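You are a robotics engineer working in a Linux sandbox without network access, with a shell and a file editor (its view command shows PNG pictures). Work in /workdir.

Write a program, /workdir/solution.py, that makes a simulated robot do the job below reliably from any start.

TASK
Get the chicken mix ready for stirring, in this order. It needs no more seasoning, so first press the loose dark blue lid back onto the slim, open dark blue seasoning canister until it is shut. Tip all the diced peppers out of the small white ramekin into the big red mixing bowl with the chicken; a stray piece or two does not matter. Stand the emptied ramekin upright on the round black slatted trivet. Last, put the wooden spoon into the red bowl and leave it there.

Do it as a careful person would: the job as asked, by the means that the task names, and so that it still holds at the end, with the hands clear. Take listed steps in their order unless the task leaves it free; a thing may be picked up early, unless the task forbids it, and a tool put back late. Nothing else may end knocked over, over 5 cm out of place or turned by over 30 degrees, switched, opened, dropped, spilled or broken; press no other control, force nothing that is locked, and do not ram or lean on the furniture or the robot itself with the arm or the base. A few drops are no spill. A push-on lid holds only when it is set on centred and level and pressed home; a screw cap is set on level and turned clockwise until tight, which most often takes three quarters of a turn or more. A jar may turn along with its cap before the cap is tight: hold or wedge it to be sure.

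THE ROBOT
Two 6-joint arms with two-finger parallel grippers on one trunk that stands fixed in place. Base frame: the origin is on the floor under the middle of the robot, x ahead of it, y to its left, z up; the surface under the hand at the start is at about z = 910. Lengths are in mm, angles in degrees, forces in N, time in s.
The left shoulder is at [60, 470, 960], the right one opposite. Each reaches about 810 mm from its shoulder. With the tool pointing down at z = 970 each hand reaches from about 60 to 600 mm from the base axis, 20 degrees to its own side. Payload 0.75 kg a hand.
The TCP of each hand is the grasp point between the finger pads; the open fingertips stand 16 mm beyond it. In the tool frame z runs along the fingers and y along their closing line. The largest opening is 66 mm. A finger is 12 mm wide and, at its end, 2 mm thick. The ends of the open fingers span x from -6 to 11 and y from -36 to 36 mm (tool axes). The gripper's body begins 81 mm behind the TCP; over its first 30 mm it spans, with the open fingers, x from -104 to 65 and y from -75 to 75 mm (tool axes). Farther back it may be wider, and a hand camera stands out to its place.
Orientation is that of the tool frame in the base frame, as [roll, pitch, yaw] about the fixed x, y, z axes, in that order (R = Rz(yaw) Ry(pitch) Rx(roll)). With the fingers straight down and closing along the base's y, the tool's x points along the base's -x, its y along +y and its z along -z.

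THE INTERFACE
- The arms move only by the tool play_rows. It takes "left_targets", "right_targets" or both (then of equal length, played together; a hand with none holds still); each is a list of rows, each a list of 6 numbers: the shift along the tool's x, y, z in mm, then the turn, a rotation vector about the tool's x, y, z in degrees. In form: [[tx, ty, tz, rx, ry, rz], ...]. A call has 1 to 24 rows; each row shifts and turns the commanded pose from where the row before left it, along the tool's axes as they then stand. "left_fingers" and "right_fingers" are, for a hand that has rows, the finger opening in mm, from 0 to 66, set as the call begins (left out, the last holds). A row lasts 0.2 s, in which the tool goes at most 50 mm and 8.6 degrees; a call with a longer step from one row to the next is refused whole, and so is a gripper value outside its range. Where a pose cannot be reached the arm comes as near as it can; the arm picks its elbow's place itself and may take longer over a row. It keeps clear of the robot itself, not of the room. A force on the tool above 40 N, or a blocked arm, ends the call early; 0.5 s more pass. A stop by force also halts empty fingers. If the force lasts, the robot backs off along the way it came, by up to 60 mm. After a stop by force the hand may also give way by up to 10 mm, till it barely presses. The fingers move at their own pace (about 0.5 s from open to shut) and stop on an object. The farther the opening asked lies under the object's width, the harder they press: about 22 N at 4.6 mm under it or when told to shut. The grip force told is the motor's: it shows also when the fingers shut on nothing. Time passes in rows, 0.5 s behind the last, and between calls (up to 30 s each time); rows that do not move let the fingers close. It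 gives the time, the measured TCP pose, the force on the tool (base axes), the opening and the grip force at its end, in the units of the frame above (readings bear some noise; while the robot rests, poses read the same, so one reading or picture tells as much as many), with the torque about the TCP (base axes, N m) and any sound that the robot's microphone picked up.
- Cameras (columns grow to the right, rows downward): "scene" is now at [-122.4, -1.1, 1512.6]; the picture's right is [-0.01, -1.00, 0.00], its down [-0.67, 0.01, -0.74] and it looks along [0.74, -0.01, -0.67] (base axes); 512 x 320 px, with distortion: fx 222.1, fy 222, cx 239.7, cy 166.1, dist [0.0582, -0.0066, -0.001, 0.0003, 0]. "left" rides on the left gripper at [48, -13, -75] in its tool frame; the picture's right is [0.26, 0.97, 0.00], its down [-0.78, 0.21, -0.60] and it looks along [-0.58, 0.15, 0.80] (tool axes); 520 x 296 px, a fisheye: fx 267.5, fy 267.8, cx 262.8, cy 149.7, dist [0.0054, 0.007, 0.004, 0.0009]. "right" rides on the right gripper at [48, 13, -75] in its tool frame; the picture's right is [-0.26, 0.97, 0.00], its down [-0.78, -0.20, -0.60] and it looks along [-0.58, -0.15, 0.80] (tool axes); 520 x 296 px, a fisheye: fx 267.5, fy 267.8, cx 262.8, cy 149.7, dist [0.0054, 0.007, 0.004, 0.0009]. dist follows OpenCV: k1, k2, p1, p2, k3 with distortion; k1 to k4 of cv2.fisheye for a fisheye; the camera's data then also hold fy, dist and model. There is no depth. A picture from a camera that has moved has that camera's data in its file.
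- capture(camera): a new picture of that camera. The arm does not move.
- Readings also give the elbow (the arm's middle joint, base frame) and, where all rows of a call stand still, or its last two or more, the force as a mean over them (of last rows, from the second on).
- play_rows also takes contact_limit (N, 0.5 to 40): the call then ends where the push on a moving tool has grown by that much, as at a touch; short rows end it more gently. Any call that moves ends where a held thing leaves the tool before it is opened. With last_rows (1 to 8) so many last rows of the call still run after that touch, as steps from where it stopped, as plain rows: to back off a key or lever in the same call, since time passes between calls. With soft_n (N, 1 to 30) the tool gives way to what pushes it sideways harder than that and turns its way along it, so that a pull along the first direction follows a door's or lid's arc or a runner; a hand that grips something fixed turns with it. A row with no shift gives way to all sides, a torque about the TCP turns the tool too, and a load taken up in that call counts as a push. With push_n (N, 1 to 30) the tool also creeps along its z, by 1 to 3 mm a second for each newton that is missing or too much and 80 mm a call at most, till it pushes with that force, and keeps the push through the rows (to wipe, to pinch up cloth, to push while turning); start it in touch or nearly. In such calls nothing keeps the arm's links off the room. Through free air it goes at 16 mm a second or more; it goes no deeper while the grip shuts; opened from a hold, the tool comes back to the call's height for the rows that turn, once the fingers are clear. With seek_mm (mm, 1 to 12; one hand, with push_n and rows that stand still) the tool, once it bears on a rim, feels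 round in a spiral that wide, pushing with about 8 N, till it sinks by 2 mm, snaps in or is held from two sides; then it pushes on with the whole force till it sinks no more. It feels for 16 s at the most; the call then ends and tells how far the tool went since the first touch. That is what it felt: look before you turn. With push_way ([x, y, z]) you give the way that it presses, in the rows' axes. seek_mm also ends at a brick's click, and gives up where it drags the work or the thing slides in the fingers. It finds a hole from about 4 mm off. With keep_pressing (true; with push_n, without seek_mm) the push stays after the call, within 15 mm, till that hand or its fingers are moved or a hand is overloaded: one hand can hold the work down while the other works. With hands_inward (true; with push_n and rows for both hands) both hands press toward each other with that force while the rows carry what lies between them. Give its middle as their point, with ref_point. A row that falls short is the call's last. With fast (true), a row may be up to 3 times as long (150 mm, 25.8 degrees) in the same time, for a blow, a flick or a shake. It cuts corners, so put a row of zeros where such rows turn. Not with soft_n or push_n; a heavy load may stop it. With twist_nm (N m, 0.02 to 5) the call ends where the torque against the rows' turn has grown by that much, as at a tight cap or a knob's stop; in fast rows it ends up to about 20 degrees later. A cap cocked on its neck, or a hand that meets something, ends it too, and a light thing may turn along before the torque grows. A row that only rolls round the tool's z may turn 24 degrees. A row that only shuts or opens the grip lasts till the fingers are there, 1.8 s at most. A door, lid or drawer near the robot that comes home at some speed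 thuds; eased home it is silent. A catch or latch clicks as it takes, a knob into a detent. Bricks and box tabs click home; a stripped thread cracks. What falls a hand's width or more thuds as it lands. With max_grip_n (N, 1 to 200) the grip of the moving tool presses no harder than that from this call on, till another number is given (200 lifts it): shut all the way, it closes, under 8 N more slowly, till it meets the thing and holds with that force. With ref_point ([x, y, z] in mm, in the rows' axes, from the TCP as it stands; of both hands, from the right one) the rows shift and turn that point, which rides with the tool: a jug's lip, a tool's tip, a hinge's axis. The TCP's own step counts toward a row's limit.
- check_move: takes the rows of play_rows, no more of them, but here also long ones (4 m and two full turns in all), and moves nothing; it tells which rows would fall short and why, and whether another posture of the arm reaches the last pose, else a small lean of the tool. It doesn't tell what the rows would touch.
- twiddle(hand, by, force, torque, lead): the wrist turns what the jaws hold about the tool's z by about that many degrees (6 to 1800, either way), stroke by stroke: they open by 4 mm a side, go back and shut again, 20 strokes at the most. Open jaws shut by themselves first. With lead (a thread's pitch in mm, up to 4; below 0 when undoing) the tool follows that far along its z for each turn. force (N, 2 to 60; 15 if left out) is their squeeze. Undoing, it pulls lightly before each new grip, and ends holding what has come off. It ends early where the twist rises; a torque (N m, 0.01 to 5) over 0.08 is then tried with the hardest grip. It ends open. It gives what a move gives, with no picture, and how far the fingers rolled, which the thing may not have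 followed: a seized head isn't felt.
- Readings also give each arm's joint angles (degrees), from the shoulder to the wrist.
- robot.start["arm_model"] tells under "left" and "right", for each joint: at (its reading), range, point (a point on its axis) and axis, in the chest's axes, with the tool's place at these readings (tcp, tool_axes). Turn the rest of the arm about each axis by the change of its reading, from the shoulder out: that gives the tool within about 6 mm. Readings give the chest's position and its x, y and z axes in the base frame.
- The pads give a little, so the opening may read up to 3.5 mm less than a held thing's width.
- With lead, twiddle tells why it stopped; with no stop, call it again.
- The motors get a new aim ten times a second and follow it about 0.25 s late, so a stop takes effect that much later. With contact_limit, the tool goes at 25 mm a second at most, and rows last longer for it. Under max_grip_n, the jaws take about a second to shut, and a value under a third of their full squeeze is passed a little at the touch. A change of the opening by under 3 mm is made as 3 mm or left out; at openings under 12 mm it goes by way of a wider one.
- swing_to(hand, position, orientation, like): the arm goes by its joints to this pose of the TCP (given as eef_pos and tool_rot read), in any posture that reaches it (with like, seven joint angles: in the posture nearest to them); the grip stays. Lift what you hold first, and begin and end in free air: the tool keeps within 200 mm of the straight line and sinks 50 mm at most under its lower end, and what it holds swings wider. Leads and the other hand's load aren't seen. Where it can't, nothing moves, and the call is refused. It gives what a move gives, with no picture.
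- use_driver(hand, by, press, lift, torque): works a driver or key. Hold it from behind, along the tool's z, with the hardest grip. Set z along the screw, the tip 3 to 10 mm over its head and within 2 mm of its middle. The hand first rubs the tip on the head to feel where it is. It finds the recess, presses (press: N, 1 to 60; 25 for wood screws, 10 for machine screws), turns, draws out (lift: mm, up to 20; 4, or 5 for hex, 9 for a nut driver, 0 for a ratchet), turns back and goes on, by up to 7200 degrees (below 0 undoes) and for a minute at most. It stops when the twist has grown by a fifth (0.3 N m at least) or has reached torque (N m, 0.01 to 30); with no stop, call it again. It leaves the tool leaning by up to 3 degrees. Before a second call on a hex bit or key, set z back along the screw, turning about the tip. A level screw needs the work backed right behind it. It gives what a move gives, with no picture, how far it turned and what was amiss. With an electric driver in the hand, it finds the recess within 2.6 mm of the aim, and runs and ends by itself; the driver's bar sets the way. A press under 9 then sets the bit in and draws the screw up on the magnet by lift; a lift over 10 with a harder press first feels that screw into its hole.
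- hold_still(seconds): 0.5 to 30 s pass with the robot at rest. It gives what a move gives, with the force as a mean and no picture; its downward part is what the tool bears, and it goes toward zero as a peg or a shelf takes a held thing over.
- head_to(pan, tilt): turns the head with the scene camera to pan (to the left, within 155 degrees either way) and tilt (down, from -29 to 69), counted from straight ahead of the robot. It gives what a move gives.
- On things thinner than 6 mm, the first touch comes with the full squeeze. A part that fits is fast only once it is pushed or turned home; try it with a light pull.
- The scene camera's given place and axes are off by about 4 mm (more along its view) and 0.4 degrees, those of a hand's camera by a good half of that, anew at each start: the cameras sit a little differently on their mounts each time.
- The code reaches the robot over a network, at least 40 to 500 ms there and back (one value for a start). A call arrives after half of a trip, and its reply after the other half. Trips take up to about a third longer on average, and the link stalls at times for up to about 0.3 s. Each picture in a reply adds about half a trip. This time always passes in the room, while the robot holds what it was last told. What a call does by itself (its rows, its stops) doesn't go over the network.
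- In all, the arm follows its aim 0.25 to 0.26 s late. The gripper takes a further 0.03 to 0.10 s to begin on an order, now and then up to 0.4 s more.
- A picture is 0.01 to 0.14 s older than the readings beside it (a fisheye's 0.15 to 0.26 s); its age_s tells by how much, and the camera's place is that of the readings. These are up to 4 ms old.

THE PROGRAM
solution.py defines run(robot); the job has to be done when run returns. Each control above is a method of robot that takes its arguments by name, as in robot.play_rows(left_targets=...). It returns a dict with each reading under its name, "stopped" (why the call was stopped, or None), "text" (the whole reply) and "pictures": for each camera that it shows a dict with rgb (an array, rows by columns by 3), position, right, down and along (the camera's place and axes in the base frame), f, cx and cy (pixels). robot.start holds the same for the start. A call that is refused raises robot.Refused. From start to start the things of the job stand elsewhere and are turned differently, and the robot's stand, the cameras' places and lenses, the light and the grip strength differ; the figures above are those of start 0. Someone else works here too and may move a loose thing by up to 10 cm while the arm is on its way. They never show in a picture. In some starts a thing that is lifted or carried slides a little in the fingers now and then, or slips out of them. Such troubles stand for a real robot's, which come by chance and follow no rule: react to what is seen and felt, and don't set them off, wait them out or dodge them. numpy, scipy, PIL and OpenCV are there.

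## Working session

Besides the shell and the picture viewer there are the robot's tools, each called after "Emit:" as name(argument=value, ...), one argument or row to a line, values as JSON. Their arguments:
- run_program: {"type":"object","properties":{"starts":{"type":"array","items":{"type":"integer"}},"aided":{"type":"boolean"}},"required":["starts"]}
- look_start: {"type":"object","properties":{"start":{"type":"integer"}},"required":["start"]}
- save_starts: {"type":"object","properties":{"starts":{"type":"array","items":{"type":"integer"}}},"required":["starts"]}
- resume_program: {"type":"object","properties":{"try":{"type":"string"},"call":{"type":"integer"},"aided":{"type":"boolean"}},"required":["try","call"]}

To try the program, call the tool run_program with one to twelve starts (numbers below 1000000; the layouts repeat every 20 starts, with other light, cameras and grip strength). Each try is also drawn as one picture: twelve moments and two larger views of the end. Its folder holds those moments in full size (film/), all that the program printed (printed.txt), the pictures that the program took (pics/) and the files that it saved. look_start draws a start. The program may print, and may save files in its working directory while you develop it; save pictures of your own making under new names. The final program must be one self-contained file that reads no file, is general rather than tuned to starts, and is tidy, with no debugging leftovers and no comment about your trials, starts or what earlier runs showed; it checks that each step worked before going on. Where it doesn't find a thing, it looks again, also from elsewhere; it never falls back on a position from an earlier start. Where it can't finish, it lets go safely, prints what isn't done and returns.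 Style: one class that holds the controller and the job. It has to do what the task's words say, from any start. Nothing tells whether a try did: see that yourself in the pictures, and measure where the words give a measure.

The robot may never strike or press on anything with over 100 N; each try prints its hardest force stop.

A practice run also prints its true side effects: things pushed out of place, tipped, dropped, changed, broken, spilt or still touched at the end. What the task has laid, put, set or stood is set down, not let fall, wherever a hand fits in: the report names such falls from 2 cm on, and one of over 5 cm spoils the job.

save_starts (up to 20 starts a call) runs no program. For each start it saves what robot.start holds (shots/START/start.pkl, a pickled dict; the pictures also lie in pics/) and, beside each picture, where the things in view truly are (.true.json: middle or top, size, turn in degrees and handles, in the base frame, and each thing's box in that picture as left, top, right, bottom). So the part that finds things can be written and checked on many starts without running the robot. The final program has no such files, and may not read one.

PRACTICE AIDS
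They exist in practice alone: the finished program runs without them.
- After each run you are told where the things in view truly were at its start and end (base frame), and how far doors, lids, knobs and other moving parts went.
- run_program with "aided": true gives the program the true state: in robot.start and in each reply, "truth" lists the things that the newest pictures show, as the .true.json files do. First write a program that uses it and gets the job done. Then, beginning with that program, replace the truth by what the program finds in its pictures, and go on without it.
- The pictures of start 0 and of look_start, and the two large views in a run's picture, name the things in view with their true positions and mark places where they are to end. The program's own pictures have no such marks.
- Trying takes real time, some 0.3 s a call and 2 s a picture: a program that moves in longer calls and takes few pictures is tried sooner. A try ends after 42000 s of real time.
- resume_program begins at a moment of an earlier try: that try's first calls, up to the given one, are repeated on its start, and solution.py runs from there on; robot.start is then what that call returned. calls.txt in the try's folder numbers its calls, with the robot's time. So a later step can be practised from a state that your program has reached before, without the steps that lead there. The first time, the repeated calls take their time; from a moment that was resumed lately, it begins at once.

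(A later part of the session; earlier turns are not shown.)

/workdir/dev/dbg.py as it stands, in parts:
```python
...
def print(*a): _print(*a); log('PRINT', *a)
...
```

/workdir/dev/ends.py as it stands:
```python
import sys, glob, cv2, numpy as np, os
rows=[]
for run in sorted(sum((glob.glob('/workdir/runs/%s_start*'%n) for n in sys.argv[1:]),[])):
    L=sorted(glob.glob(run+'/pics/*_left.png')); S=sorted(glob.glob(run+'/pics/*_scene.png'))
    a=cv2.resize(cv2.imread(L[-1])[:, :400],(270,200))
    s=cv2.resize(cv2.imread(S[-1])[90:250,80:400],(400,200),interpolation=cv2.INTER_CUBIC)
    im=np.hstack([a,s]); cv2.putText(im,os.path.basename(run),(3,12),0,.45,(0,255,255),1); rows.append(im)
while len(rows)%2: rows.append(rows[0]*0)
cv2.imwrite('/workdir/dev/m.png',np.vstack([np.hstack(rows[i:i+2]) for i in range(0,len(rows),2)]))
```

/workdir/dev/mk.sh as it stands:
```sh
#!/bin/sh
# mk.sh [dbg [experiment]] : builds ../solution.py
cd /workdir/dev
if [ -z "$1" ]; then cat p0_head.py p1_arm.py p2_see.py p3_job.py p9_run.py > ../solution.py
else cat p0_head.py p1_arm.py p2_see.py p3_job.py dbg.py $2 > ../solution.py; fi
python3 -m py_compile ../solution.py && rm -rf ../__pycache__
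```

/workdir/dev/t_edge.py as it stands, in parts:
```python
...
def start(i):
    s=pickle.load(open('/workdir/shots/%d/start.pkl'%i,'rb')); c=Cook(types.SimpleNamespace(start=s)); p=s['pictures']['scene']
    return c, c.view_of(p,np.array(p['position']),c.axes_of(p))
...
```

View /workdir/dev/m.png

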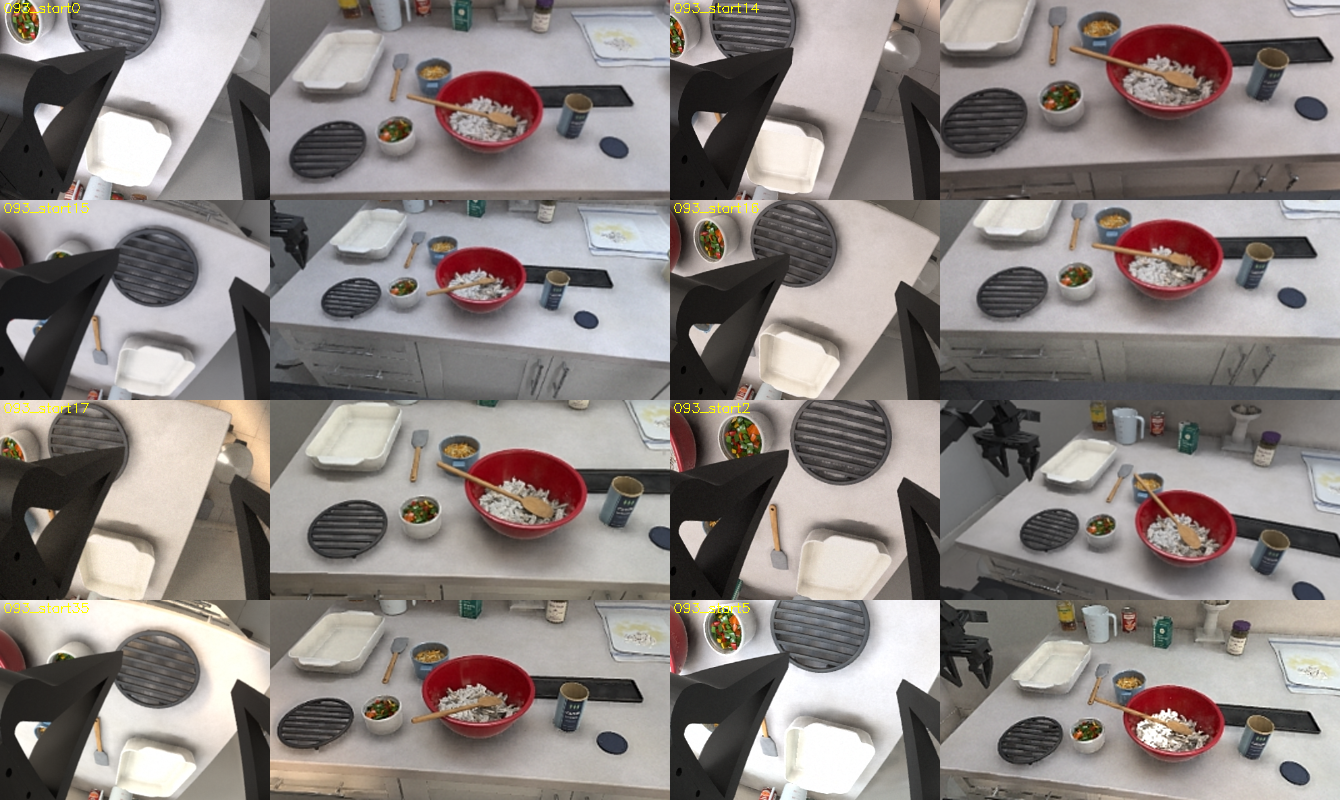

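Emit:
run_program(
  starts=[1025,1026,1027,1028,1029,1030,1031,1032],
)

```text
start 1025: the program ran to its end; ended at 402 s after 322 calls; force stops 0; side effects: none; picture: runs/094_start1025/film.png
truly, at the start (base frame, mm): seasoning canister middle [400.0, -230.0, 965.0], turned -90.0 degrees; ramekin middle [360.0, 240.0, 939.0], turned -90.0 degrees; mixing bowl middle [400.0, 0.0, 966.0], turned -90.0 degrees; trivet middle [340.0, 410.0, 919.0], turned -90.0 degrees; wooden spoon middle [537.0, -295.0, 922.0], turned -89.0 degrees; canister lid middle [340.0, -330.0, 914.0], turned -90.0 degrees; spoon rest middle [537.0, -285.0, 917.0], turned -89.0 degrees; top worktop unit drawer middle [458.0, 420.0, 780.0], slid to 0.0 (shut 0.0, open 475.0); chip bowl middle [580.0, -700.0, 953.0], turned -90.0 degrees
truly, at the end (base frame, mm): seasoning canister middle [400.0, -231.0, 965.0], turned -90.0 degrees; ramekin middle [333.0, 410.0, 957.0], turned -59.0 degrees; mixing bowl middle [400.0, 0.0, 966.0], turned -90.0 degrees; trivet middle [340.0, 410.0, 919.0], turned -90.0 degrees; wooden spoon middle [439.0, 60.0, 1009.0], turned -120.0 degrees; canister lid middle [400.0, -231.0, 1018.0], turned -64.0 degrees; spoon rest middle [543.0, -284.0, 917.0], turned -88.0 degrees; top worktop unit drawer middle [458.0, 420.0, 780.0], slid to 0.0 (shut 0.0, open 475.0); chip bowl middle [580.0, -700.0, 953.0], turned -90.0 degrees
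truly, parts that move: top worktop unit drawer slides from 0 (shut) to 475 (open) mm: 0 at the start, 0 to 0 on the way, 0 at the end; right pan cupboard door turns from 0 (shut) to 108 (open) degrees: 0 at the start, 0 to 0 on the way, 0 at the end; left pan cupboard door turns from 0 (shut) to 108 (open) degrees: 0 at the start, 0 to 0 on the way, 0 at the end; second worktop unit drawer slides from 0 (shut) to 475 (open) mm: 0 at the start, 0 to 0 on the way, 0 at the end
could not shut the canister: the lid hangs askew in the fingers
could not tip the peppers into the bowl: stopped in row 6 (left hand): the held thing left the tool; the commanded pose is now the measured one
could not put the spoon into the bowl: stopped in row 4 (right hand): the held thing left the tool; the commanded pose is now the measured one
done

start 1026: the program ran to its end; ended at 346 s after 265 calls; force stops 0; side effects: none; picture: runs/094_start1026/film.png
truly, at the start (base frame, mm): seasoning canister middle [400.0, -280.0, 965.0], turned -90.0 degrees; ramekin middle [360.0, 190.0, 939.0], turned -90.0 degrees; mixing bowl middle [400.0, -50.0, 966.0], turned -90.0 degrees; trivet middle [340.0, 360.0, 919.0], turned -90.0 degrees; wooden spoon middle [537.0, -345.0, 922.0], turned -89.0 degrees; canister lid middle [340.0, -380.0, 914.0], turned -90.0 degrees; spoon rest middle [537.0, -335.0, 917.0], turned -89.0 degrees; top worktop unit drawer middle [458.0, 370.0, 780.0], slid to 0.0 (shut 0.0, open 475.0)
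truly, at the end (base frame, mm): seasoning canister middle [400.0, -280.0, 965.0], turned -90.0 degrees; ramekin middle [347.0, 371.0, 957.0], turned -97.0 degrees; mixing bowl middle [400.0, -50.0, 966.0], turned -90.0 degrees; trivet middle [340.0, 360.0, 919.0], turned -90.0 degrees; wooden spoon middle [399.0, 24.0, 1009.0], turned -89.0 degrees; canister lid middle [400.0, -280.0, 1018.0], turned -82.0 degrees; spoon rest middle [548.0, -333.0, 917.0], turned -88.0 degrees; top worktop unit drawer middle [458.0, 370.0, 780.0], slid to 0.0 (shut 0.0, open 475.0)
truly, parts that move: top worktop unit drawer slides from 0 (shut) to 475 (open) mm: 0 at the start, 0 to 0 on the way, 0 at the end; right pan cupboard door turns from 0 (shut) to 108 (open) degrees: 0 at the start, 0 to 0 on the way, 0 at the end; left pan cupboard door turns from 0 (shut) to 108 (open) degrees: 0 at the start, 0 to 0 on the way, 0 at the end; second worktop unit drawer slides from 0 (shut) to 475 (open) mm: 0 at the start, 0 to 0 on the way, 0 at the end
could not put the spoon into the bowl: stopped in row 5 (right hand): the held thing left the tool; the commanded pose is now the measured one
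done

start 1027: the program ran to its end; ended at 333 s after 219 calls; force stops 0; side effects: none; picture: runs/094_start1027/film.png
truly, at the start (base frame, mm): seasoning canister middle [400.0, -280.0, 965.0], turned -90.0 degrees; ramekin middle [360.0, 190.0, 939.0], turned -90.0 degrees; mixing bowl middle [400.0, -50.0, 966.0], turned -90.0 degrees; trivet middle [340.0, 360.0, 919.0], turned -90.0 degrees; wooden spoon middle [537.0, -345.0, 922.0], turned -89.0 degrees; canister lid middle [340.0, -380.0, 914.0], turned -90.0 degrees; spoon rest middle [537.0, -335.0, 917.0], turned -89.0 degrees; top worktop unit drawer middle [458.0, 370.0, 780.0], slid to 0.0 (shut 0.0, open 475.0)
truly, at the end (base frame, mm): seasoning canister middle [401.0, -280.0, 965.0], turned -90.0 degrees; ramekin middle [333.0, 364.0, 957.0], turned -83.0 degrees; mixing bowl middle [400.0, -50.0, 966.0], turned -90.0 degrees; trivet middle [340.0, 360.0, 919.0], turned -90.0 degrees; wooden spoon middle [392.0, 19.0, 1007.0], turned -90.0 degrees; canister lid middle [401.0, -280.0, 1018.0], turned -90.0 degrees; spoon rest middle [531.0, -335.0, 917.0], turned -89.0 degrees; top worktop unit drawer middle [458.0, 370.0, 780.0], slid to 0.0 (shut 0.0, open 475.0); chip bowl middle [580.0, -750.0, 953.0], turned -90.0 degrees
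truly, parts that move: top worktop unit drawer slides from 0 (shut) to 475 (open) mm: 0 at the start, 0 to 0 on the way, 0 at the end; right pan cupboard door turns from 0 (shut) to 108 (open) degrees: 0 at the start, 0 to 0 on the way, 0 at the end; left pan cupboard door turns from 0 (shut) to 108 (open) degrees: 0 at the start, 0 to 0 on the way, 0 at the end; second worktop unit drawer slides from 0 (shut) to 475 (open) mm: 0 at the start, 0 to 0 on the way, 0 at the end
done

start 1028: the program ran to its end; ended at 299 s after 217 calls; force stops 0; side effects: none; picture: runs/094_start1028/film.png
truly, at the start (base frame, mm): seasoning canister middle [400.0, -280.0, 965.0], turned -90.0 degrees; ramekin middle [360.0, 190.0, 939.0], turned -90.0 degrees; mixing bowl middle [400.0, -50.0, 966.0], turned -90.0 degrees; trivet middle [340.0, 360.0, 919.0], turned -90.0 degrees; wooden spoon middle [537.0, -345.0, 922.0], turned -89.0 degrees; canister lid middle [340.0, -380.0, 914.0], turned -90.0 degrees; spoon rest middle [537.0, -335.0, 917.0], turned -89.0 degrees; top worktop unit drawer middle [458.0, 370.0, 780.0], slid to 0.0 (shut 0.0, open 475.0)
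truly, at the end (base frame, mm): seasoning canister middle [401.0, -280.0, 965.0], turned -90.0 degrees; ramekin middle [350.0, 365.0, 957.0], turned -94.0 degrees; mixing bowl middle [400.0, -50.0, 966.0], turned -90.0 degrees; trivet middle [340.0, 360.0, 919.0], turned -90.0 degrees; wooden spoon middle [398.0, 18.0, 1007.0], turned -91.0 degrees; canister lid middle [401.0, -280.0, 1018.0], turned -89.0 degrees; spoon rest middle [540.0, -334.0, 917.0], turned -89.0 degrees; top worktop unit drawer middle [458.0, 370.0, 780.0], slid to 0.0 (shut 0.0, open 475.0)
truly, parts that move: top worktop unit drawer slides from 0 (shut) to 475 (open) mm: 0 at the start, 0 to 0 on the way, 0 at the end; right pan cupboard door turns from 0 (shut) to 108 (open) degrees: 0 at the start, 0 to 0 on the way, 0 at the end; left pan cupboard door turns from 0 (shut) to 108 (open) degrees: 0 at the start, 0 to 0 on the way, 0 at the end; second worktop unit drawer slides from 0 (shut) to 475 (open) mm: 0 at the start, 0 to 0 on the way, 0 at the end
done

start 1029: the program ran to its end; ended at 274 s after 217 calls; force stops 0; side effects: none; picture: runs/094_start1029/film.png
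truly, at the start (base frame, mm): seasoning canister middle [400.0, -230.0, 965.0], turned -90.0 degrees; ramekin middle [360.0, 240.0, 939.0], turned -90.0 degrees; mixing bowl middle [400.0, 0.0, 966.0], turned -90.0 degrees; trivet middle [340.0, 410.0, 919.0], turned -90.0 degrees; wooden spoon middle [537.0, -295.0, 922.0], turned -89.0 degrees; canister lid middle [340.0, -330.0, 914.0], turned -90.0 degrees; spoon rest middle [537.0, -285.0, 917.0], turned -89.0 degrees; top worktop unit drawer middle [458.0, 420.0, 780.0], slid to 0.0 (shut 0.0, open 475.0); chip bowl middle [580.0, -700.0, 953.0], turned -90.0 degrees
truly, at the end (base frame, mm): seasoning canister middle [400.0, -230.0, 965.0], turned -90.0 degrees; ramekin middle [347.0, 418.0, 957.0], turned -166.0 degrees; mixing bowl middle [400.0, 0.0, 966.0], turned -90.0 degrees; trivet middle [340.0, 410.0, 919.0], turned -90.0 degrees; wooden spoon middle [401.0, 74.0, 1009.0], turned -89.0 degrees; canister lid middle [400.0, -230.0, 1018.0], turned -83.0 degrees; spoon rest middle [545.0, -284.0, 917.0], turned -87.0 degrees; top worktop unit drawer middle [458.0, 420.0, 780.0], slid to 0.0 (shut 0.0, open 475.0); chip bowl middle [580.0, -700.0, 953.0], turned -90.0 degrees
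truly, parts that move: top worktop unit drawer slides from 0 (shut) to 475 (open) mm: 0 at the start, 0 to 0 on the way, 0 at the end; right pan cupboard door turns from 0 (shut) to 108 (open) degrees: 0 at the start, 0 to 0 on the way, 0 at the end; left pan cupboard door turns from 0 (shut) to 108 (open) degrees: 0 at the start, 0 to 0 on the way, 0 at the end; second worktop unit drawer slides from 0 (shut) to 475 (open) mm: 0 at the start, 0 to 0 on the way, 0 at the end
done

start 1030: the program ran to its end; ended at 385 s after 222 calls; force stops 0; side effects: none; picture: runs/094_start1030/film.png
truly, at the start (base frame, mm): seasoning canister middle [400.0, -280.0, 965.0], turned -90.0 degrees; ramekin middle [360.0, 190.0, 939.0], turned -90.0 degrees; mixing bowl middle [400.0, -50.0, 966.0], turned -90.0 degrees; trivet middle [340.0, 360.0, 919.0], turned -90.0 degrees; wooden spoon middle [537.0, -345.0, 922.0], turned -89.0 degrees; canister lid middle [340.0, -380.0, 914.0], turned -90.0 degrees; spoon rest middle [537.0, -335.0, 917.0], turned -89.0 degrees; top worktop unit drawer middle [458.0, 370.0, 780.0], slid to 0.0 (shut 0.0, open 475.0)
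truly, at the end (base frame, mm): seasoning canister middle [404.0, -281.0, 965.0], turned -90.0 degrees; ramekin middle [342.0, 359.0, 957.0], turned -95.0 degrees; mixing bowl middle [400.0, -50.0, 966.0], turned -90.0 degrees; trivet middle [340.0, 360.0, 919.0], turned -90.0 degrees; wooden spoon middle [392.0, 19.0, 1008.0], turned -90.0 degrees; canister lid middle [404.0, -281.0, 1018.0], turned -89.0 degrees; spoon rest middle [541.0, -334.0, 917.0], turned -89.0 degrees; top worktop unit drawer middle [458.0, 370.0, 780.0], slid to 0.0 (shut 0.0, open 475.0)
truly, parts that move: top worktop unit drawer slides from 0 (shut) to 475 (open) mm: 0 at the start, 0 to 0 on the way, 0 at the end; right pan cupboard door turns from 0 (shut) to 108 (open) degrees: 0 at the start, 0 to 0 on the way, 0 at the end; left pan cupboard door turns from 0 (shut) to 108 (open) degrees: 0 at the start, 0 to 0 on the way, 0 at the end; second worktop unit drawer slides from 0 (shut) to 475 (open) mm: 0 at the start, 0 to 0 on the way, 0 at the end
done

start 1031: the program ran to its end; ended at 311 s after 240 calls; force stops 0; side effects: none; picture: runs/094_start1031/film.png
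truly, at the start (base frame, mm): seasoning canister middle [400.0, -280.0, 965.0], turned -90.0 degrees; ramekin middle [360.0, 190.0, 939.0], turned -90.0 degrees; mixing bowl middle [400.0, -50.0, 966.0], turned -90.0 degrees; trivet middle [340.0, 360.0, 919.0], turned -90.0 degrees; wooden spoon middle [537.0, -345.0, 922.0], turned -89.0 degrees; canister lid middle [340.0, -380.0, 914.0], turned -90.0 degrees; spoon rest middle [537.0, -335.0, 917.0], turned -89.0 degrees; top worktop unit drawer middle [458.0, 370.0, 780.0], slid to 0.0 (shut 0.0, open 475.0)
truly, at the end (base frame, mm): seasoning canister middle [400.0, -279.0, 965.0], turned -90.0 degrees; ramekin middle [344.0, 369.0, 957.0], turned -97.0 degrees; mixing bowl middle [400.0, -50.0, 966.0], turned -90.0 degrees; trivet middle [340.0, 360.0, 919.0], turned -90.0 degrees; wooden spoon middle [402.0, 14.0, 1006.0], turned -90.0 degrees; canister lid middle [400.0, -279.0, 1018.0], turned -84.0 degrees; spoon rest middle [540.0, -334.0, 917.0], turned -89.0 degrees; top worktop unit drawer middle [458.0, 370.0, 780.0], slid to 0.0 (shut 0.0, open 475.0); chip bowl middle [580.0, -750.0, 953.0], turned -90.0 degrees
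truly, parts that move: top worktop unit drawer slides from 0 (shut) to 475 (open) mm: 0 at the start, 0 to 0 on the way, 0 at the end; right pan cupboard door turns from 0 (shut) to 108 (open) degrees: 0 at the start, 0 to 0 on the way, 0 at the end; left pan cupboard door turns from 0 (shut) to 108 (open) degrees: 0 at the start, 0 to 0 on the way, 0 at the end; second worktop unit drawer slides from 0 (shut) to 475 (open) mm: 0 at the start, 0 to 0 on the way, 0 at the end
done

start 1032: the program ran to its end; ended at 446 s after 242 calls; force stops 0; side effects: none; picture: runs/094_start1032/film.png
truly, at the start (base frame, mm): seasoning canister middle [400.0, -280.0, 965.0], turned -90.0 degrees; ramekin middle [360.0, 190.0, 939.0], turned -90.0 degrees; mixing bowl middle [400.0, -50.0, 966.0], turned -90.0 degrees; trivet middle [340.0, 360.0, 919.0], turned -90.0 degrees; wooden spoon middle [537.0, -345.0, 922.0], turned -89.0 degrees; canister lid middle [340.0, -380.0, 914.0], turned -90.0 degrees; spoon rest middle [537.0, -335.0, 917.0], turned -89.0 degrees; top worktop unit drawer middle [458.0, 370.0, 780.0], slid to 0.0 (shut 0.0, open 475.0)
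truly, at the end (base frame, mm): seasoning canister middle [402.0, -280.0, 965.0], turned -90.0 degrees; ramekin middle [349.0, 359.0, 957.0], turned -81.0 degrees; mixing bowl middle [400.0, -50.0, 966.0], turned -90.0 degrees; trivet middle [340.0, 360.0, 919.0], turned -90.0 degrees; wooden spoon middle [399.0, 24.0, 1010.0], turned -90.0 degrees; canister lid middle [402.0, -280.0, 1018.0], turned -101.0 degrees; spoon rest middle [538.0, -334.0, 917.0], turned -89.0 degrees; top worktop unit drawer middle [458.0, 370.0, 780.0], slid to 0.0 (shut 0.0, open 475.0)
truly, parts that move: top worktop unit drawer slides from 0 (shut) to 475 (open) mm: 0 at the start, 0 to 0 on the way, 0 at the end; right pan cupboard door turns from 0 (shut) to 108 (open) degrees: 0 at the start, 0 to 0 on the way, 0 at the end; left pan cupboard door turns from 0 (shut) to 108 (open) degrees: 0 at the start, 0 to 0 on the way, 0 at the end; second worktop unit drawer slides from 0 (shut) to 475 (open) mm: 0 at the start, 0 to 0 on the way, 0 at the end
could not put the spoon into the bowl: stopped in row 6 (right hand): the held thing left the tool; the commanded pose is now the measured one
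done
```

```bash
cd /workdir; diff solution.py dev/old/clean_c13a.py && echo "clean build in place"; python3 dev/ends.py 094; ls runs | tail -10
```

```text
clean build in place
093_start35
093_start5
094_start1025
094_start1026
094_start1027
094_start1028
094_start1029
094_start1030
094_start1031
094_start1032
```

View /workdir/dev/m.png

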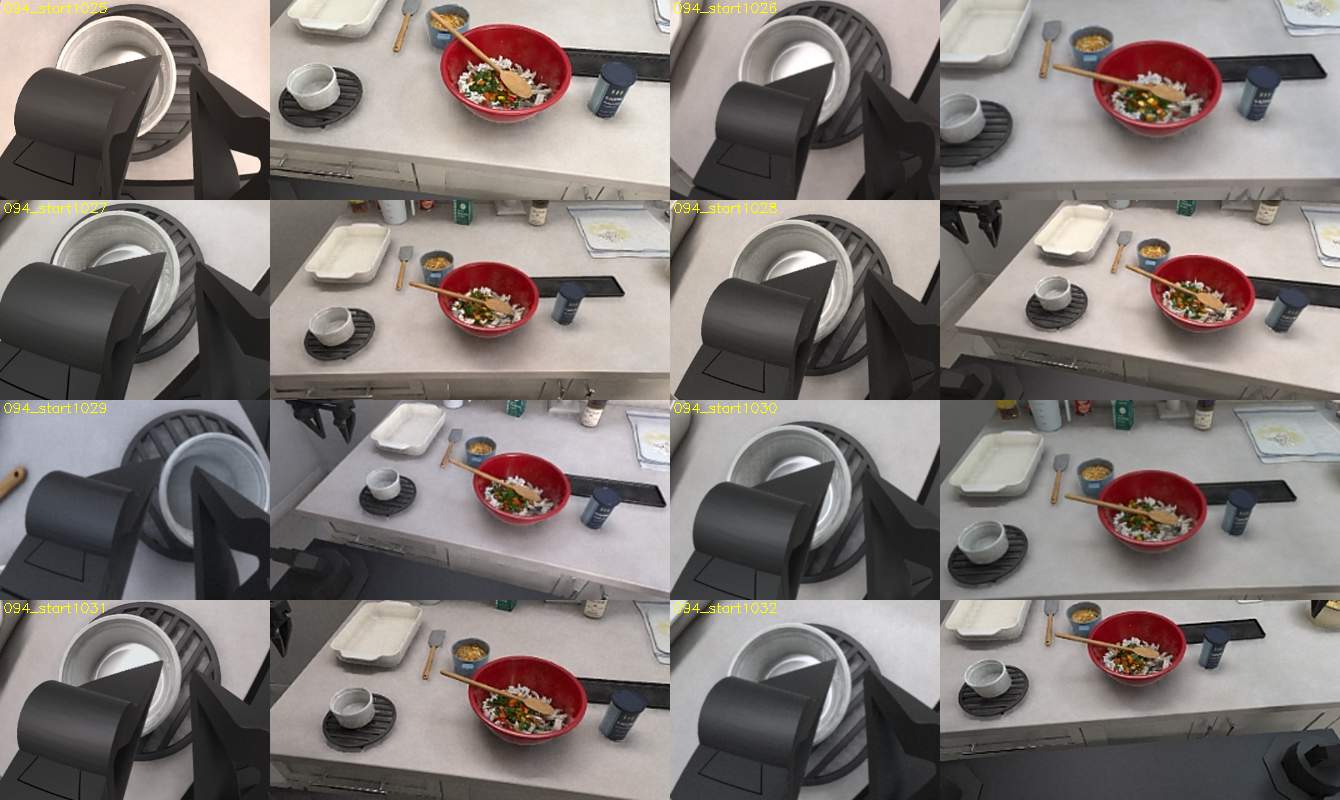

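```bash
cd /workdir/runs; for s in 1025 1026 1032; do echo == $s; n=$(wc -l < 094_start$s/calls.txt); tail -n 88 094_start$s/calls.txt | awk '{printf "%s:%s:%s ", $1,$2,substr($4,1,4)}'; echo; ls 094_start$s/pics | grep png | tail -16 | tr '\n' ' '; echo; done; grep -l "left the tool" */printed.txt | tail -20
```

```text
== 1025
235:302.4:play 236:303.6:play 237:304.8:play 238:305.5:play 239:307.1:play 240:308.9:play 241:310.0:hold 242:310.0:capt 243:311.9:play 244:314.7:swin 245:316.0:play 246:317.0:hold 247:317.1:capt 248:318.2:hold 249:318.3:capt 250:319.4:hold 251:319.5:capt 252:320.8:hold 253:320.9:capt 254:324.0:swin 255:325.4:play 256:326.5:hold 257:326.5:capt 258:328.2:play 259:329.0:play 260:330.1:hold 261:330.1:capt 262:331.1:play 263:332.5:play 264:333.4:play 265:334.6:play 266:335.3:play 267:336.5:play 268:338.1:play 269:339.7:play 270:341.4:play 271:343.0:play 272:344.8:play 273:346.4:play 274:348.1:swin 275:348.9:play 276:350.0:hold 277:350.0:capt 278:351.2:hold 279:351.2:capt 280:352.5:hold 281:352.6:capt 282:355.5:swin 283:356.9:play 284:358.0:hold 285:358.0:capt 286:359.7:play 287:360.5:play 288:361.6:hold 289:361.6:capt 290:362.7:play 291:363.6:play 292:364.6:play 293:365.4:play 294:366.4:play 295:367.2:play 296:368.4:play 297:369.9:play 298:371.5:play 299:374.0:play 300:375.1:hold 301:375.2:capt 302:379.3:play 303:380.4:hold 304:380.5:capt 305:383.1:play 306:383.9:play 307:384.9:play 308:386.0:play 309:387.2:play 310:388.4:play 311:389.4:play 312:390.6:play 313:391.3:play 314:392.9:play 315:394.8:play 316:396.5:play 317:398.3:swin 318:399.6:play 319:400.7:hold 320:400.7:capt 321:401.9:hold 322:402.0:capt 
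273_left.png 278_scene.png 280_scene.png 282_scene.png 284_scene.png 288_right.png 292_right.png 309_scene.png 311_scene.png 313_scene.png 317_right.png 321_right.png 334_scene.png 337_scene.png 354_scene.png 356_scene.png 
== 1026
178:242.3:play 179:243.5:play 180:244.3:play 181:245.9:play 182:247.7:play 183:248.8:hold 184:248.8:capt 185:250.1:play 186:254.7:swin 187:255.9:play 188:257.0:hold 189:257.1:capt 190:258.3:hold 191:258.3:capt 192:259.5:hold 193:259.6:capt 194:260.9:hold 195:261.0:capt 196:265.1:swin 197:266.5:play 198:267.6:hold 199:267.7:capt 200:269.4:play 201:270.5:hold 202:270.6:capt 203:271.4:play 204:272.4:play 205:273.4:play 206:274.4:play 207:275.4:play 208:276.8:play 209:277.6:play 210:278.8:play 211:280.4:play 212:282.6:play 213:284.6:play 214:286.4:play 215:288.2:play 216:290.1:swin 217:290.9:play 218:291.9:hold 219:292.0:capt 220:293.2:hold 221:293.3:capt 222:294.6:hold 223:294.7:capt 224:298.6:swin 225:300.0:play 226:301.1:hold 227:301.2:capt 228:302.9:play 229:303.9:play 230:305.0:hold 231:305.1:capt 232:305.9:play 233:306.9:play 234:307.9:play 235:308.7:play 236:309.9:play 237:310.7:play 238:311.9:play 239:313.5:play 240:315.1:play 241:317.5:play 242:318.6:hold 243:318.7:capt 244:323.3:play 245:324.4:hold 246:324.5:capt 247:326.8:play 248:327.8:play 249:328.8:play 250:329.6:play 251:330.6:play 252:331.6:play 253:332.6:play 254:333.8:play 255:335.2:play 256:336.1:play 257:337.7:play 258:339.5:play 259:340.7:play 260:342.4:swin 261:343.6:play 262:344.7:hold 263:344.8:capt 264:346.0:hold 265:346.0:capt 
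214_left.png 219_scene.png 221_scene.png 223_scene.png 225_scene.png 229_right.png 232_right.png 251_scene.png 253_scene.png 255_scene.png 259_right.png 263_right.png 276_scene.png 279_scene.png 297_scene.png 299_scene.png 
== 1032
155:293.5:play 156:295.0:play 157:296.3:play 158:297.9:play 159:299.6:play 160:300.9:play 161:303.1:play 162:305.3:play 163:306.9:hold 164:307.4:capt 165:309.9:play 166:315.1:swin 167:316.4:play 168:318.0:hold 169:318.7:capt 170:320.6:hold 171:321.2:capt 172:323.1:hold 173:323.7:capt 174:325.8:hold 175:326.4:capt 176:330.4:swin 177:332.2:play 178:333.8:hold 179:334.5:capt 180:337.1:play 181:338.7:hold 182:339.3:capt 183:341.3:play 184:342.8:play 185:344.3:play 186:345.8:play 187:347.6:play 188:349.0:play 189:350.7:play 190:352.8:play 191:354.8:play 192:357.5:play 193:359.5:play 194:361.8:play 195:363.6:play 196:366.1:swin 197:368.0:play 198:369.5:hold 199:370.1:capt 200:371.9:hold 201:372.5:capt 202:374.5:hold 203:375.2:capt 204:379.7:swin 205:381.6:play 206:383.1:hold 207:383.7:capt 208:386.1:play 209:387.6:hold 210:388.4:capt 211:390.4:play 212:392.0:play 213:393.5:play 214:394.9:play 215:396.7:play 216:398.0:play 217:399.8:play 218:401.8:play 219:403.8:play 220:406.6:play 221:408.3:hold 222:408.9:capt 223:414.0:play 224:415.5:hold 225:416.1:capt 226:419.2:play 227:420.4:play 228:421.9:play 229:423.6:play 230:425.1:play 231:426.6:play 232:428.2:play 233:429.4:play 234:431.5:play 235:433.8:play 236:435.8:play 237:438.8:swin 238:440.6:play 239:442.1:hold 240:442.6:capt 241:444.4:hold 242:445.0:capt 
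194_left.png 200_scene.png 202_scene.png 204_scene.png 206_scene.png 210_right.png 213_right.png 232_scene.png 234_scene.png 236_scene.png 240_right.png 243_right.png 256_scene.png 259_scene.png 275_scene.png 277_scene.png 
004_start0/printed.txt
006_start6/printed.txt
025_start0/printed.txt
052_start0/printed.txt
054_start8/printed.txt
056_start13/printed.txt
056_start22/printed.txt
064_start79/printed.txt
066_start95/printed.txt
076_start1001/printed.txt
082_start1001/printed.txt
083_start1008/printed.txt
083_start1009/printed.txt
084_start1013/printed.txt
087_start16/printed.txt
087_start35/printed.txt
094_start1025/printed.txt
094_start1026/printed.txt
094_start1032/printed.txt
```

```bash
cd /workdir; cat > solution.py <<'EOF'
def run(robot):
    for k, v in robot.start.items():
        if k in ('right_eef_pos', 'right_width', 'right_finger_force', 'stopped', 't'): print(k, v)
    print([l for l in robot.start.get('text', '').split('\n') if not l.startswith(('t:', 'left', 'right', 'chest', 'head '))])
    robot.capture(camera='right'); robot.capture(camera='scene')
EOF
```

```text
(no output)
```

Emit:
resume_program(
  try="094_start1026",
  call=211,
)

```text
start 1026: the program ran to its end; ended at 280 s after 2 calls; force stops 0; side effects: spoon tray is still touched; wooden spoon is still touched; picture: runs/095_start1026/film.png
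truly, at the start (base frame, mm): seasoning canister middle [400.0, -280.0, 965.0], turned -90.0 degrees; ramekin middle [360.0, 190.0, 939.0], turned -90.0 degrees; mixing bowl middle [400.0, -50.0, 966.0], turned -90.0 degrees; trivet middle [340.0, 360.0, 919.0], turned -90.0 degrees; wooden spoon middle [537.0, -345.0, 922.0], turned -89.0 degrees; canister lid middle [340.0, -380.0, 914.0], turned -90.0 degrees; spoon rest middle [537.0, -335.0, 917.0], turned -89.0 degrees; top worktop unit drawer middle [458.0, 370.0, 780.0], slid to 0.0 (shut 0.0, open 475.0)
truly, at the end (base frame, mm): seasoning canister middle [399.0, -280.0, 965.0], turned -90.0 degrees; ramekin middle [347.0, 371.0, 957.0], turned -98.0 degrees; mixing bowl middle [400.0, -50.0, 966.0], turned -90.0 degrees; trivet middle [340.0, 360.0, 919.0], turned -90.0 degrees; wooden spoon middle [537.0, -344.0, 922.0], turned -89.0 degrees; spoon rest middle [548.0, -334.0, 917.0], turned -87.0 degrees; canister lid middle [399.0, -280.0, 1018.0], turned -83.0 degrees; chip bowl middle [580.0, -750.0, 953.0], turned -90.0 degrees; chopping board middle [874.0, -595.0, 920.0], turned -96.0 degrees; top worktop unit drawer middle [458.0, 370.0, 780.0], slid to 0.0 (shut 0.0, open 475.0); salsa jar middle [978.0, -312.0, 978.0], turned -108.0 degrees
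truly, parts that move: top worktop unit drawer slides from 0 (shut) to 475 (open) mm: 0 at the start, 0 to 0 on the way, 0 at the end; right pan cupboard door turns from 0 (shut) to 108 (open) degrees: 0 at the start, 0 to 0 on the way, 0 at the end; left pan cupboard door turns from 0 (shut) to 108 (open) degrees: 0 at the start, 0 to 0 on the way, 0 at the end; second worktop unit drawer slides from 0 (shut) to 475 (open) mm: 0 at the start, 0 to 0 on the way, 0 at the end
stopped None
t 279.4
right_eef_pos [536.6, -369.9, 930.6]
right_width 9.9
right_finger_force 28.8
[]
```

Emit:
resume_program(
  try="094_start1026",
  call=212,
)

```text
start 1026: the program ran to its end; ended at 281 s after 2 calls; force stops 0; side effects: wooden spoon is still touched; picture: runs/096_start1026/film.png
truly, at the start (base frame, mm): seasoning canister middle [400.0, -280.0, 965.0], turned -90.0 degrees; ramekin middle [360.0, 190.0, 939.0], turned -90.0 degrees; mixing bowl middle [400.0, -50.0, 966.0], turned -90.0 degrees; trivet middle [340.0, 360.0, 919.0], turned -90.0 degrees; wooden spoon middle [537.0, -345.0, 922.0], turned -89.0 degrees; canister lid middle [340.0, -380.0, 914.0], turned -90.0 degrees; spoon rest middle [537.0, -335.0, 917.0], turned -89.0 degrees; top worktop unit drawer middle [458.0, 370.0, 780.0], slid to 0.0 (shut 0.0, open 475.0)
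truly, at the end (base frame, mm): seasoning canister middle [399.0, -280.0, 965.0], turned -90.0 degrees; ramekin middle [347.0, 371.0, 957.0], turned -98.0 degrees; mixing bowl middle [400.0, -50.0, 966.0], turned -90.0 degrees; trivet middle [340.0, 360.0, 919.0], turned -90.0 degrees; wooden spoon middle [537.0, -345.0, 946.0], turned -89.0 degrees; spoon rest middle [548.0, -334.0, 917.0], turned -87.0 degrees; canister lid middle [399.0, -280.0, 1018.0], turned -83.0 degrees; chip bowl middle [580.0, -750.0, 953.0], turned -90.0 degrees; chopping board middle [874.0, -595.0, 920.0], turned -96.0 degrees; top worktop unit drawer middle [458.0, 370.0, 780.0], slid to 0.0 (shut 0.0, open 475.0); salsa jar middle [978.0, -312.0, 978.0], turned -108.0 degrees
truly, parts that move: top worktop unit drawer slides from 0 (shut) to 475 (open) mm: 0 at the start, 0 to 0 on the way, 0 at the end
stopped None
t 281.0
right_eef_pos [536.8, -371.8, 954.1]
right_width 9.9
right_finger_force 28.7
[]
```

Emit:
resume_program(
  try="094_start1032",
  call=192,
)

```text
start 1032: the program ran to its end; ended at 361 s after 2 calls; force stops 0; side effects: wooden spoon was dropped, not set down; wooden spoon was let fall 6 cm into its place; picture: runs/097_start1032/film.png
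truly, at the start (base frame, mm): seasoning canister middle [400.0, -280.0, 965.0], turned -90.0 degrees; ramekin middle [360.0, 190.0, 939.0], turned -90.0 degrees; mixing bowl middle [400.0, -50.0, 966.0], turned -90.0 degrees; trivet middle [340.0, 360.0, 919.0], turned -90.0 degrees; wooden spoon middle [537.0, -345.0, 922.0], turned -89.0 degrees; canister lid middle [340.0, -380.0, 914.0], turned -90.0 degrees; spoon rest middle [537.0, -335.0, 917.0], turned -89.0 degrees; top worktop unit drawer middle [458.0, 370.0, 780.0], slid to 0.0 (shut 0.0, open 475.0)
truly, at the end (base frame, mm): seasoning canister middle [401.0, -281.0, 965.0], turned -90.0 degrees; ramekin middle [349.0, 359.0, 957.0], turned -81.0 degrees; mixing bowl middle [400.0, -50.0, 966.0], turned -90.0 degrees; trivet middle [340.0, 360.0, 919.0], turned -90.0 degrees; wooden spoon middle [531.0, -345.0, 922.0], turned -87.0 degrees; spoon rest middle [532.0, -334.0, 917.0], turned -90.0 degrees; canister lid middle [401.0, -281.0, 1018.0], turned -106.0 degrees; chip bowl middle [580.0, -750.0, 953.0], turned -90.0 degrees; top worktop unit drawer middle [458.0, 370.0, 780.0], slid to 0.0 (shut 0.0, open 475.0); chopping board middle [874.0, -595.0, 920.0], turned -96.0 degrees
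truly, parts that move: top worktop unit drawer slides from 0 (shut) to 475 (open) mm: 0 at the start, 0 to 0 on the way, 0 at the end; right pan cupboard door turns from 0 (shut) to 108 (open) degrees: 0 at the start, 0 to 0 on the way, 0 at the end; left pan cupboard door turns from 0 (shut) to 108 (open) degrees: 0 at the start, 0 to 0 on the way, 0 at the end; second worktop unit drawer slides from 0 (shut) to 475 (open) mm: 0 at the start, 0 to 0 on the way, 0 at the end
stopped stopped in row 6 (right hand): the held thing left the tool; the commanded pose is now the measured one
t 358.8
right_eef_pos [525.6, -370.6, 1043.6]
right_width 0.0
right_finger_force 23.1
['stopped in row 6 (right hand): the held thing left the tool; the commanded pose is now the measured one']
```

```bash
cd /workdir; cat > solution.py <<'EOF'
import numpy as np
from scipy.spatial.transform import Rotation
def run(robot):
    R = Rotation.from_euler('xyz', robot.start['right_tool_rot'], degrees=True).as_matrix()
    up = (R.T @ [0, 0, 16.0]).tolist()
    for k in range(9):
        r = robot.play_rows(right_targets=[up + [0, 0, 0]])
        print(r['t'], r['right_eef_pos'][2], r['right_width'], r['right_finger_force'], r['stopped'])
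EOF
```

```text
(no output)
```

Emit:
resume_program(
  try="094_start1026",
  call=212,
)

```text
start 1026: the program ran to its end; ended at 288 s after 9 calls; force stops 0; side effects: wooden spoon is still touched; picture: runs/098_start1026/film.png
truly, at the start (base frame, mm): seasoning canister middle [400.0, -280.0, 965.0], turned -90.0 degrees; ramekin middle [360.0, 190.0, 939.0], turned -90.0 degrees; mixing bowl middle [400.0, -50.0, 966.0], turned -90.0 degrees; trivet middle [340.0, 360.0, 919.0], turned -90.0 degrees; wooden spoon middle [537.0, -345.0, 922.0], turned -89.0 degrees; canister lid middle [340.0, -380.0, 914.0], turned -90.0 degrees; spoon rest middle [537.0, -335.0, 917.0], turned -89.0 degrees; top worktop unit drawer middle [458.0, 370.0, 780.0], slid to 0.0 (shut 0.0, open 475.0)
truly, at the end (base frame, mm): seasoning canister middle [399.0, -280.0, 965.0], turned -90.0 degrees; ramekin middle [347.0, 371.0, 957.0], turned -98.0 degrees; mixing bowl middle [400.0, -50.0, 966.0], turned -90.0 degrees; trivet middle [340.0, 360.0, 919.0], turned -90.0 degrees; wooden spoon middle [530.0, -345.0, 1107.0], turned -88.0 degrees; canister lid middle [399.0, -280.0, 1018.0], turned -83.0 degrees; spoon rest middle [548.0, -334.0, 917.0], turned -87.0 degrees; chip bowl middle [580.0, -750.0, 953.0], turned -90.0 degrees; top worktop unit drawer middle [458.0, 370.0, 780.0], slid to 0.0 (shut 0.0, open 475.0)
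truly, parts that move: top worktop unit drawer slides from 0 (shut) to 475 (open) mm: 0 at the start, 0 to 0 on the way, 0 at the end
281.8 970.8 9.9 29.2 None
282.6 986.1 9.9 29.3 None
283.3 1002.7 9.9 28.9 None
284.1 1017.6 9.9 28.9 None
284.9 1034.1 9.9 29.4 None
285.7 1050.9 9.9 28.9 None
286.5 1069.6 9.9 28.6 None
287.3 1091.6 9.9 29.0 None
288.1 1114.6 9.9 29.1 None
```

```bash
cd /workdir/dev; ./mk.sh; diff ../solution.py old/clean_c13a.py && echo "clean build in place"
```

```text
clean build in place
```

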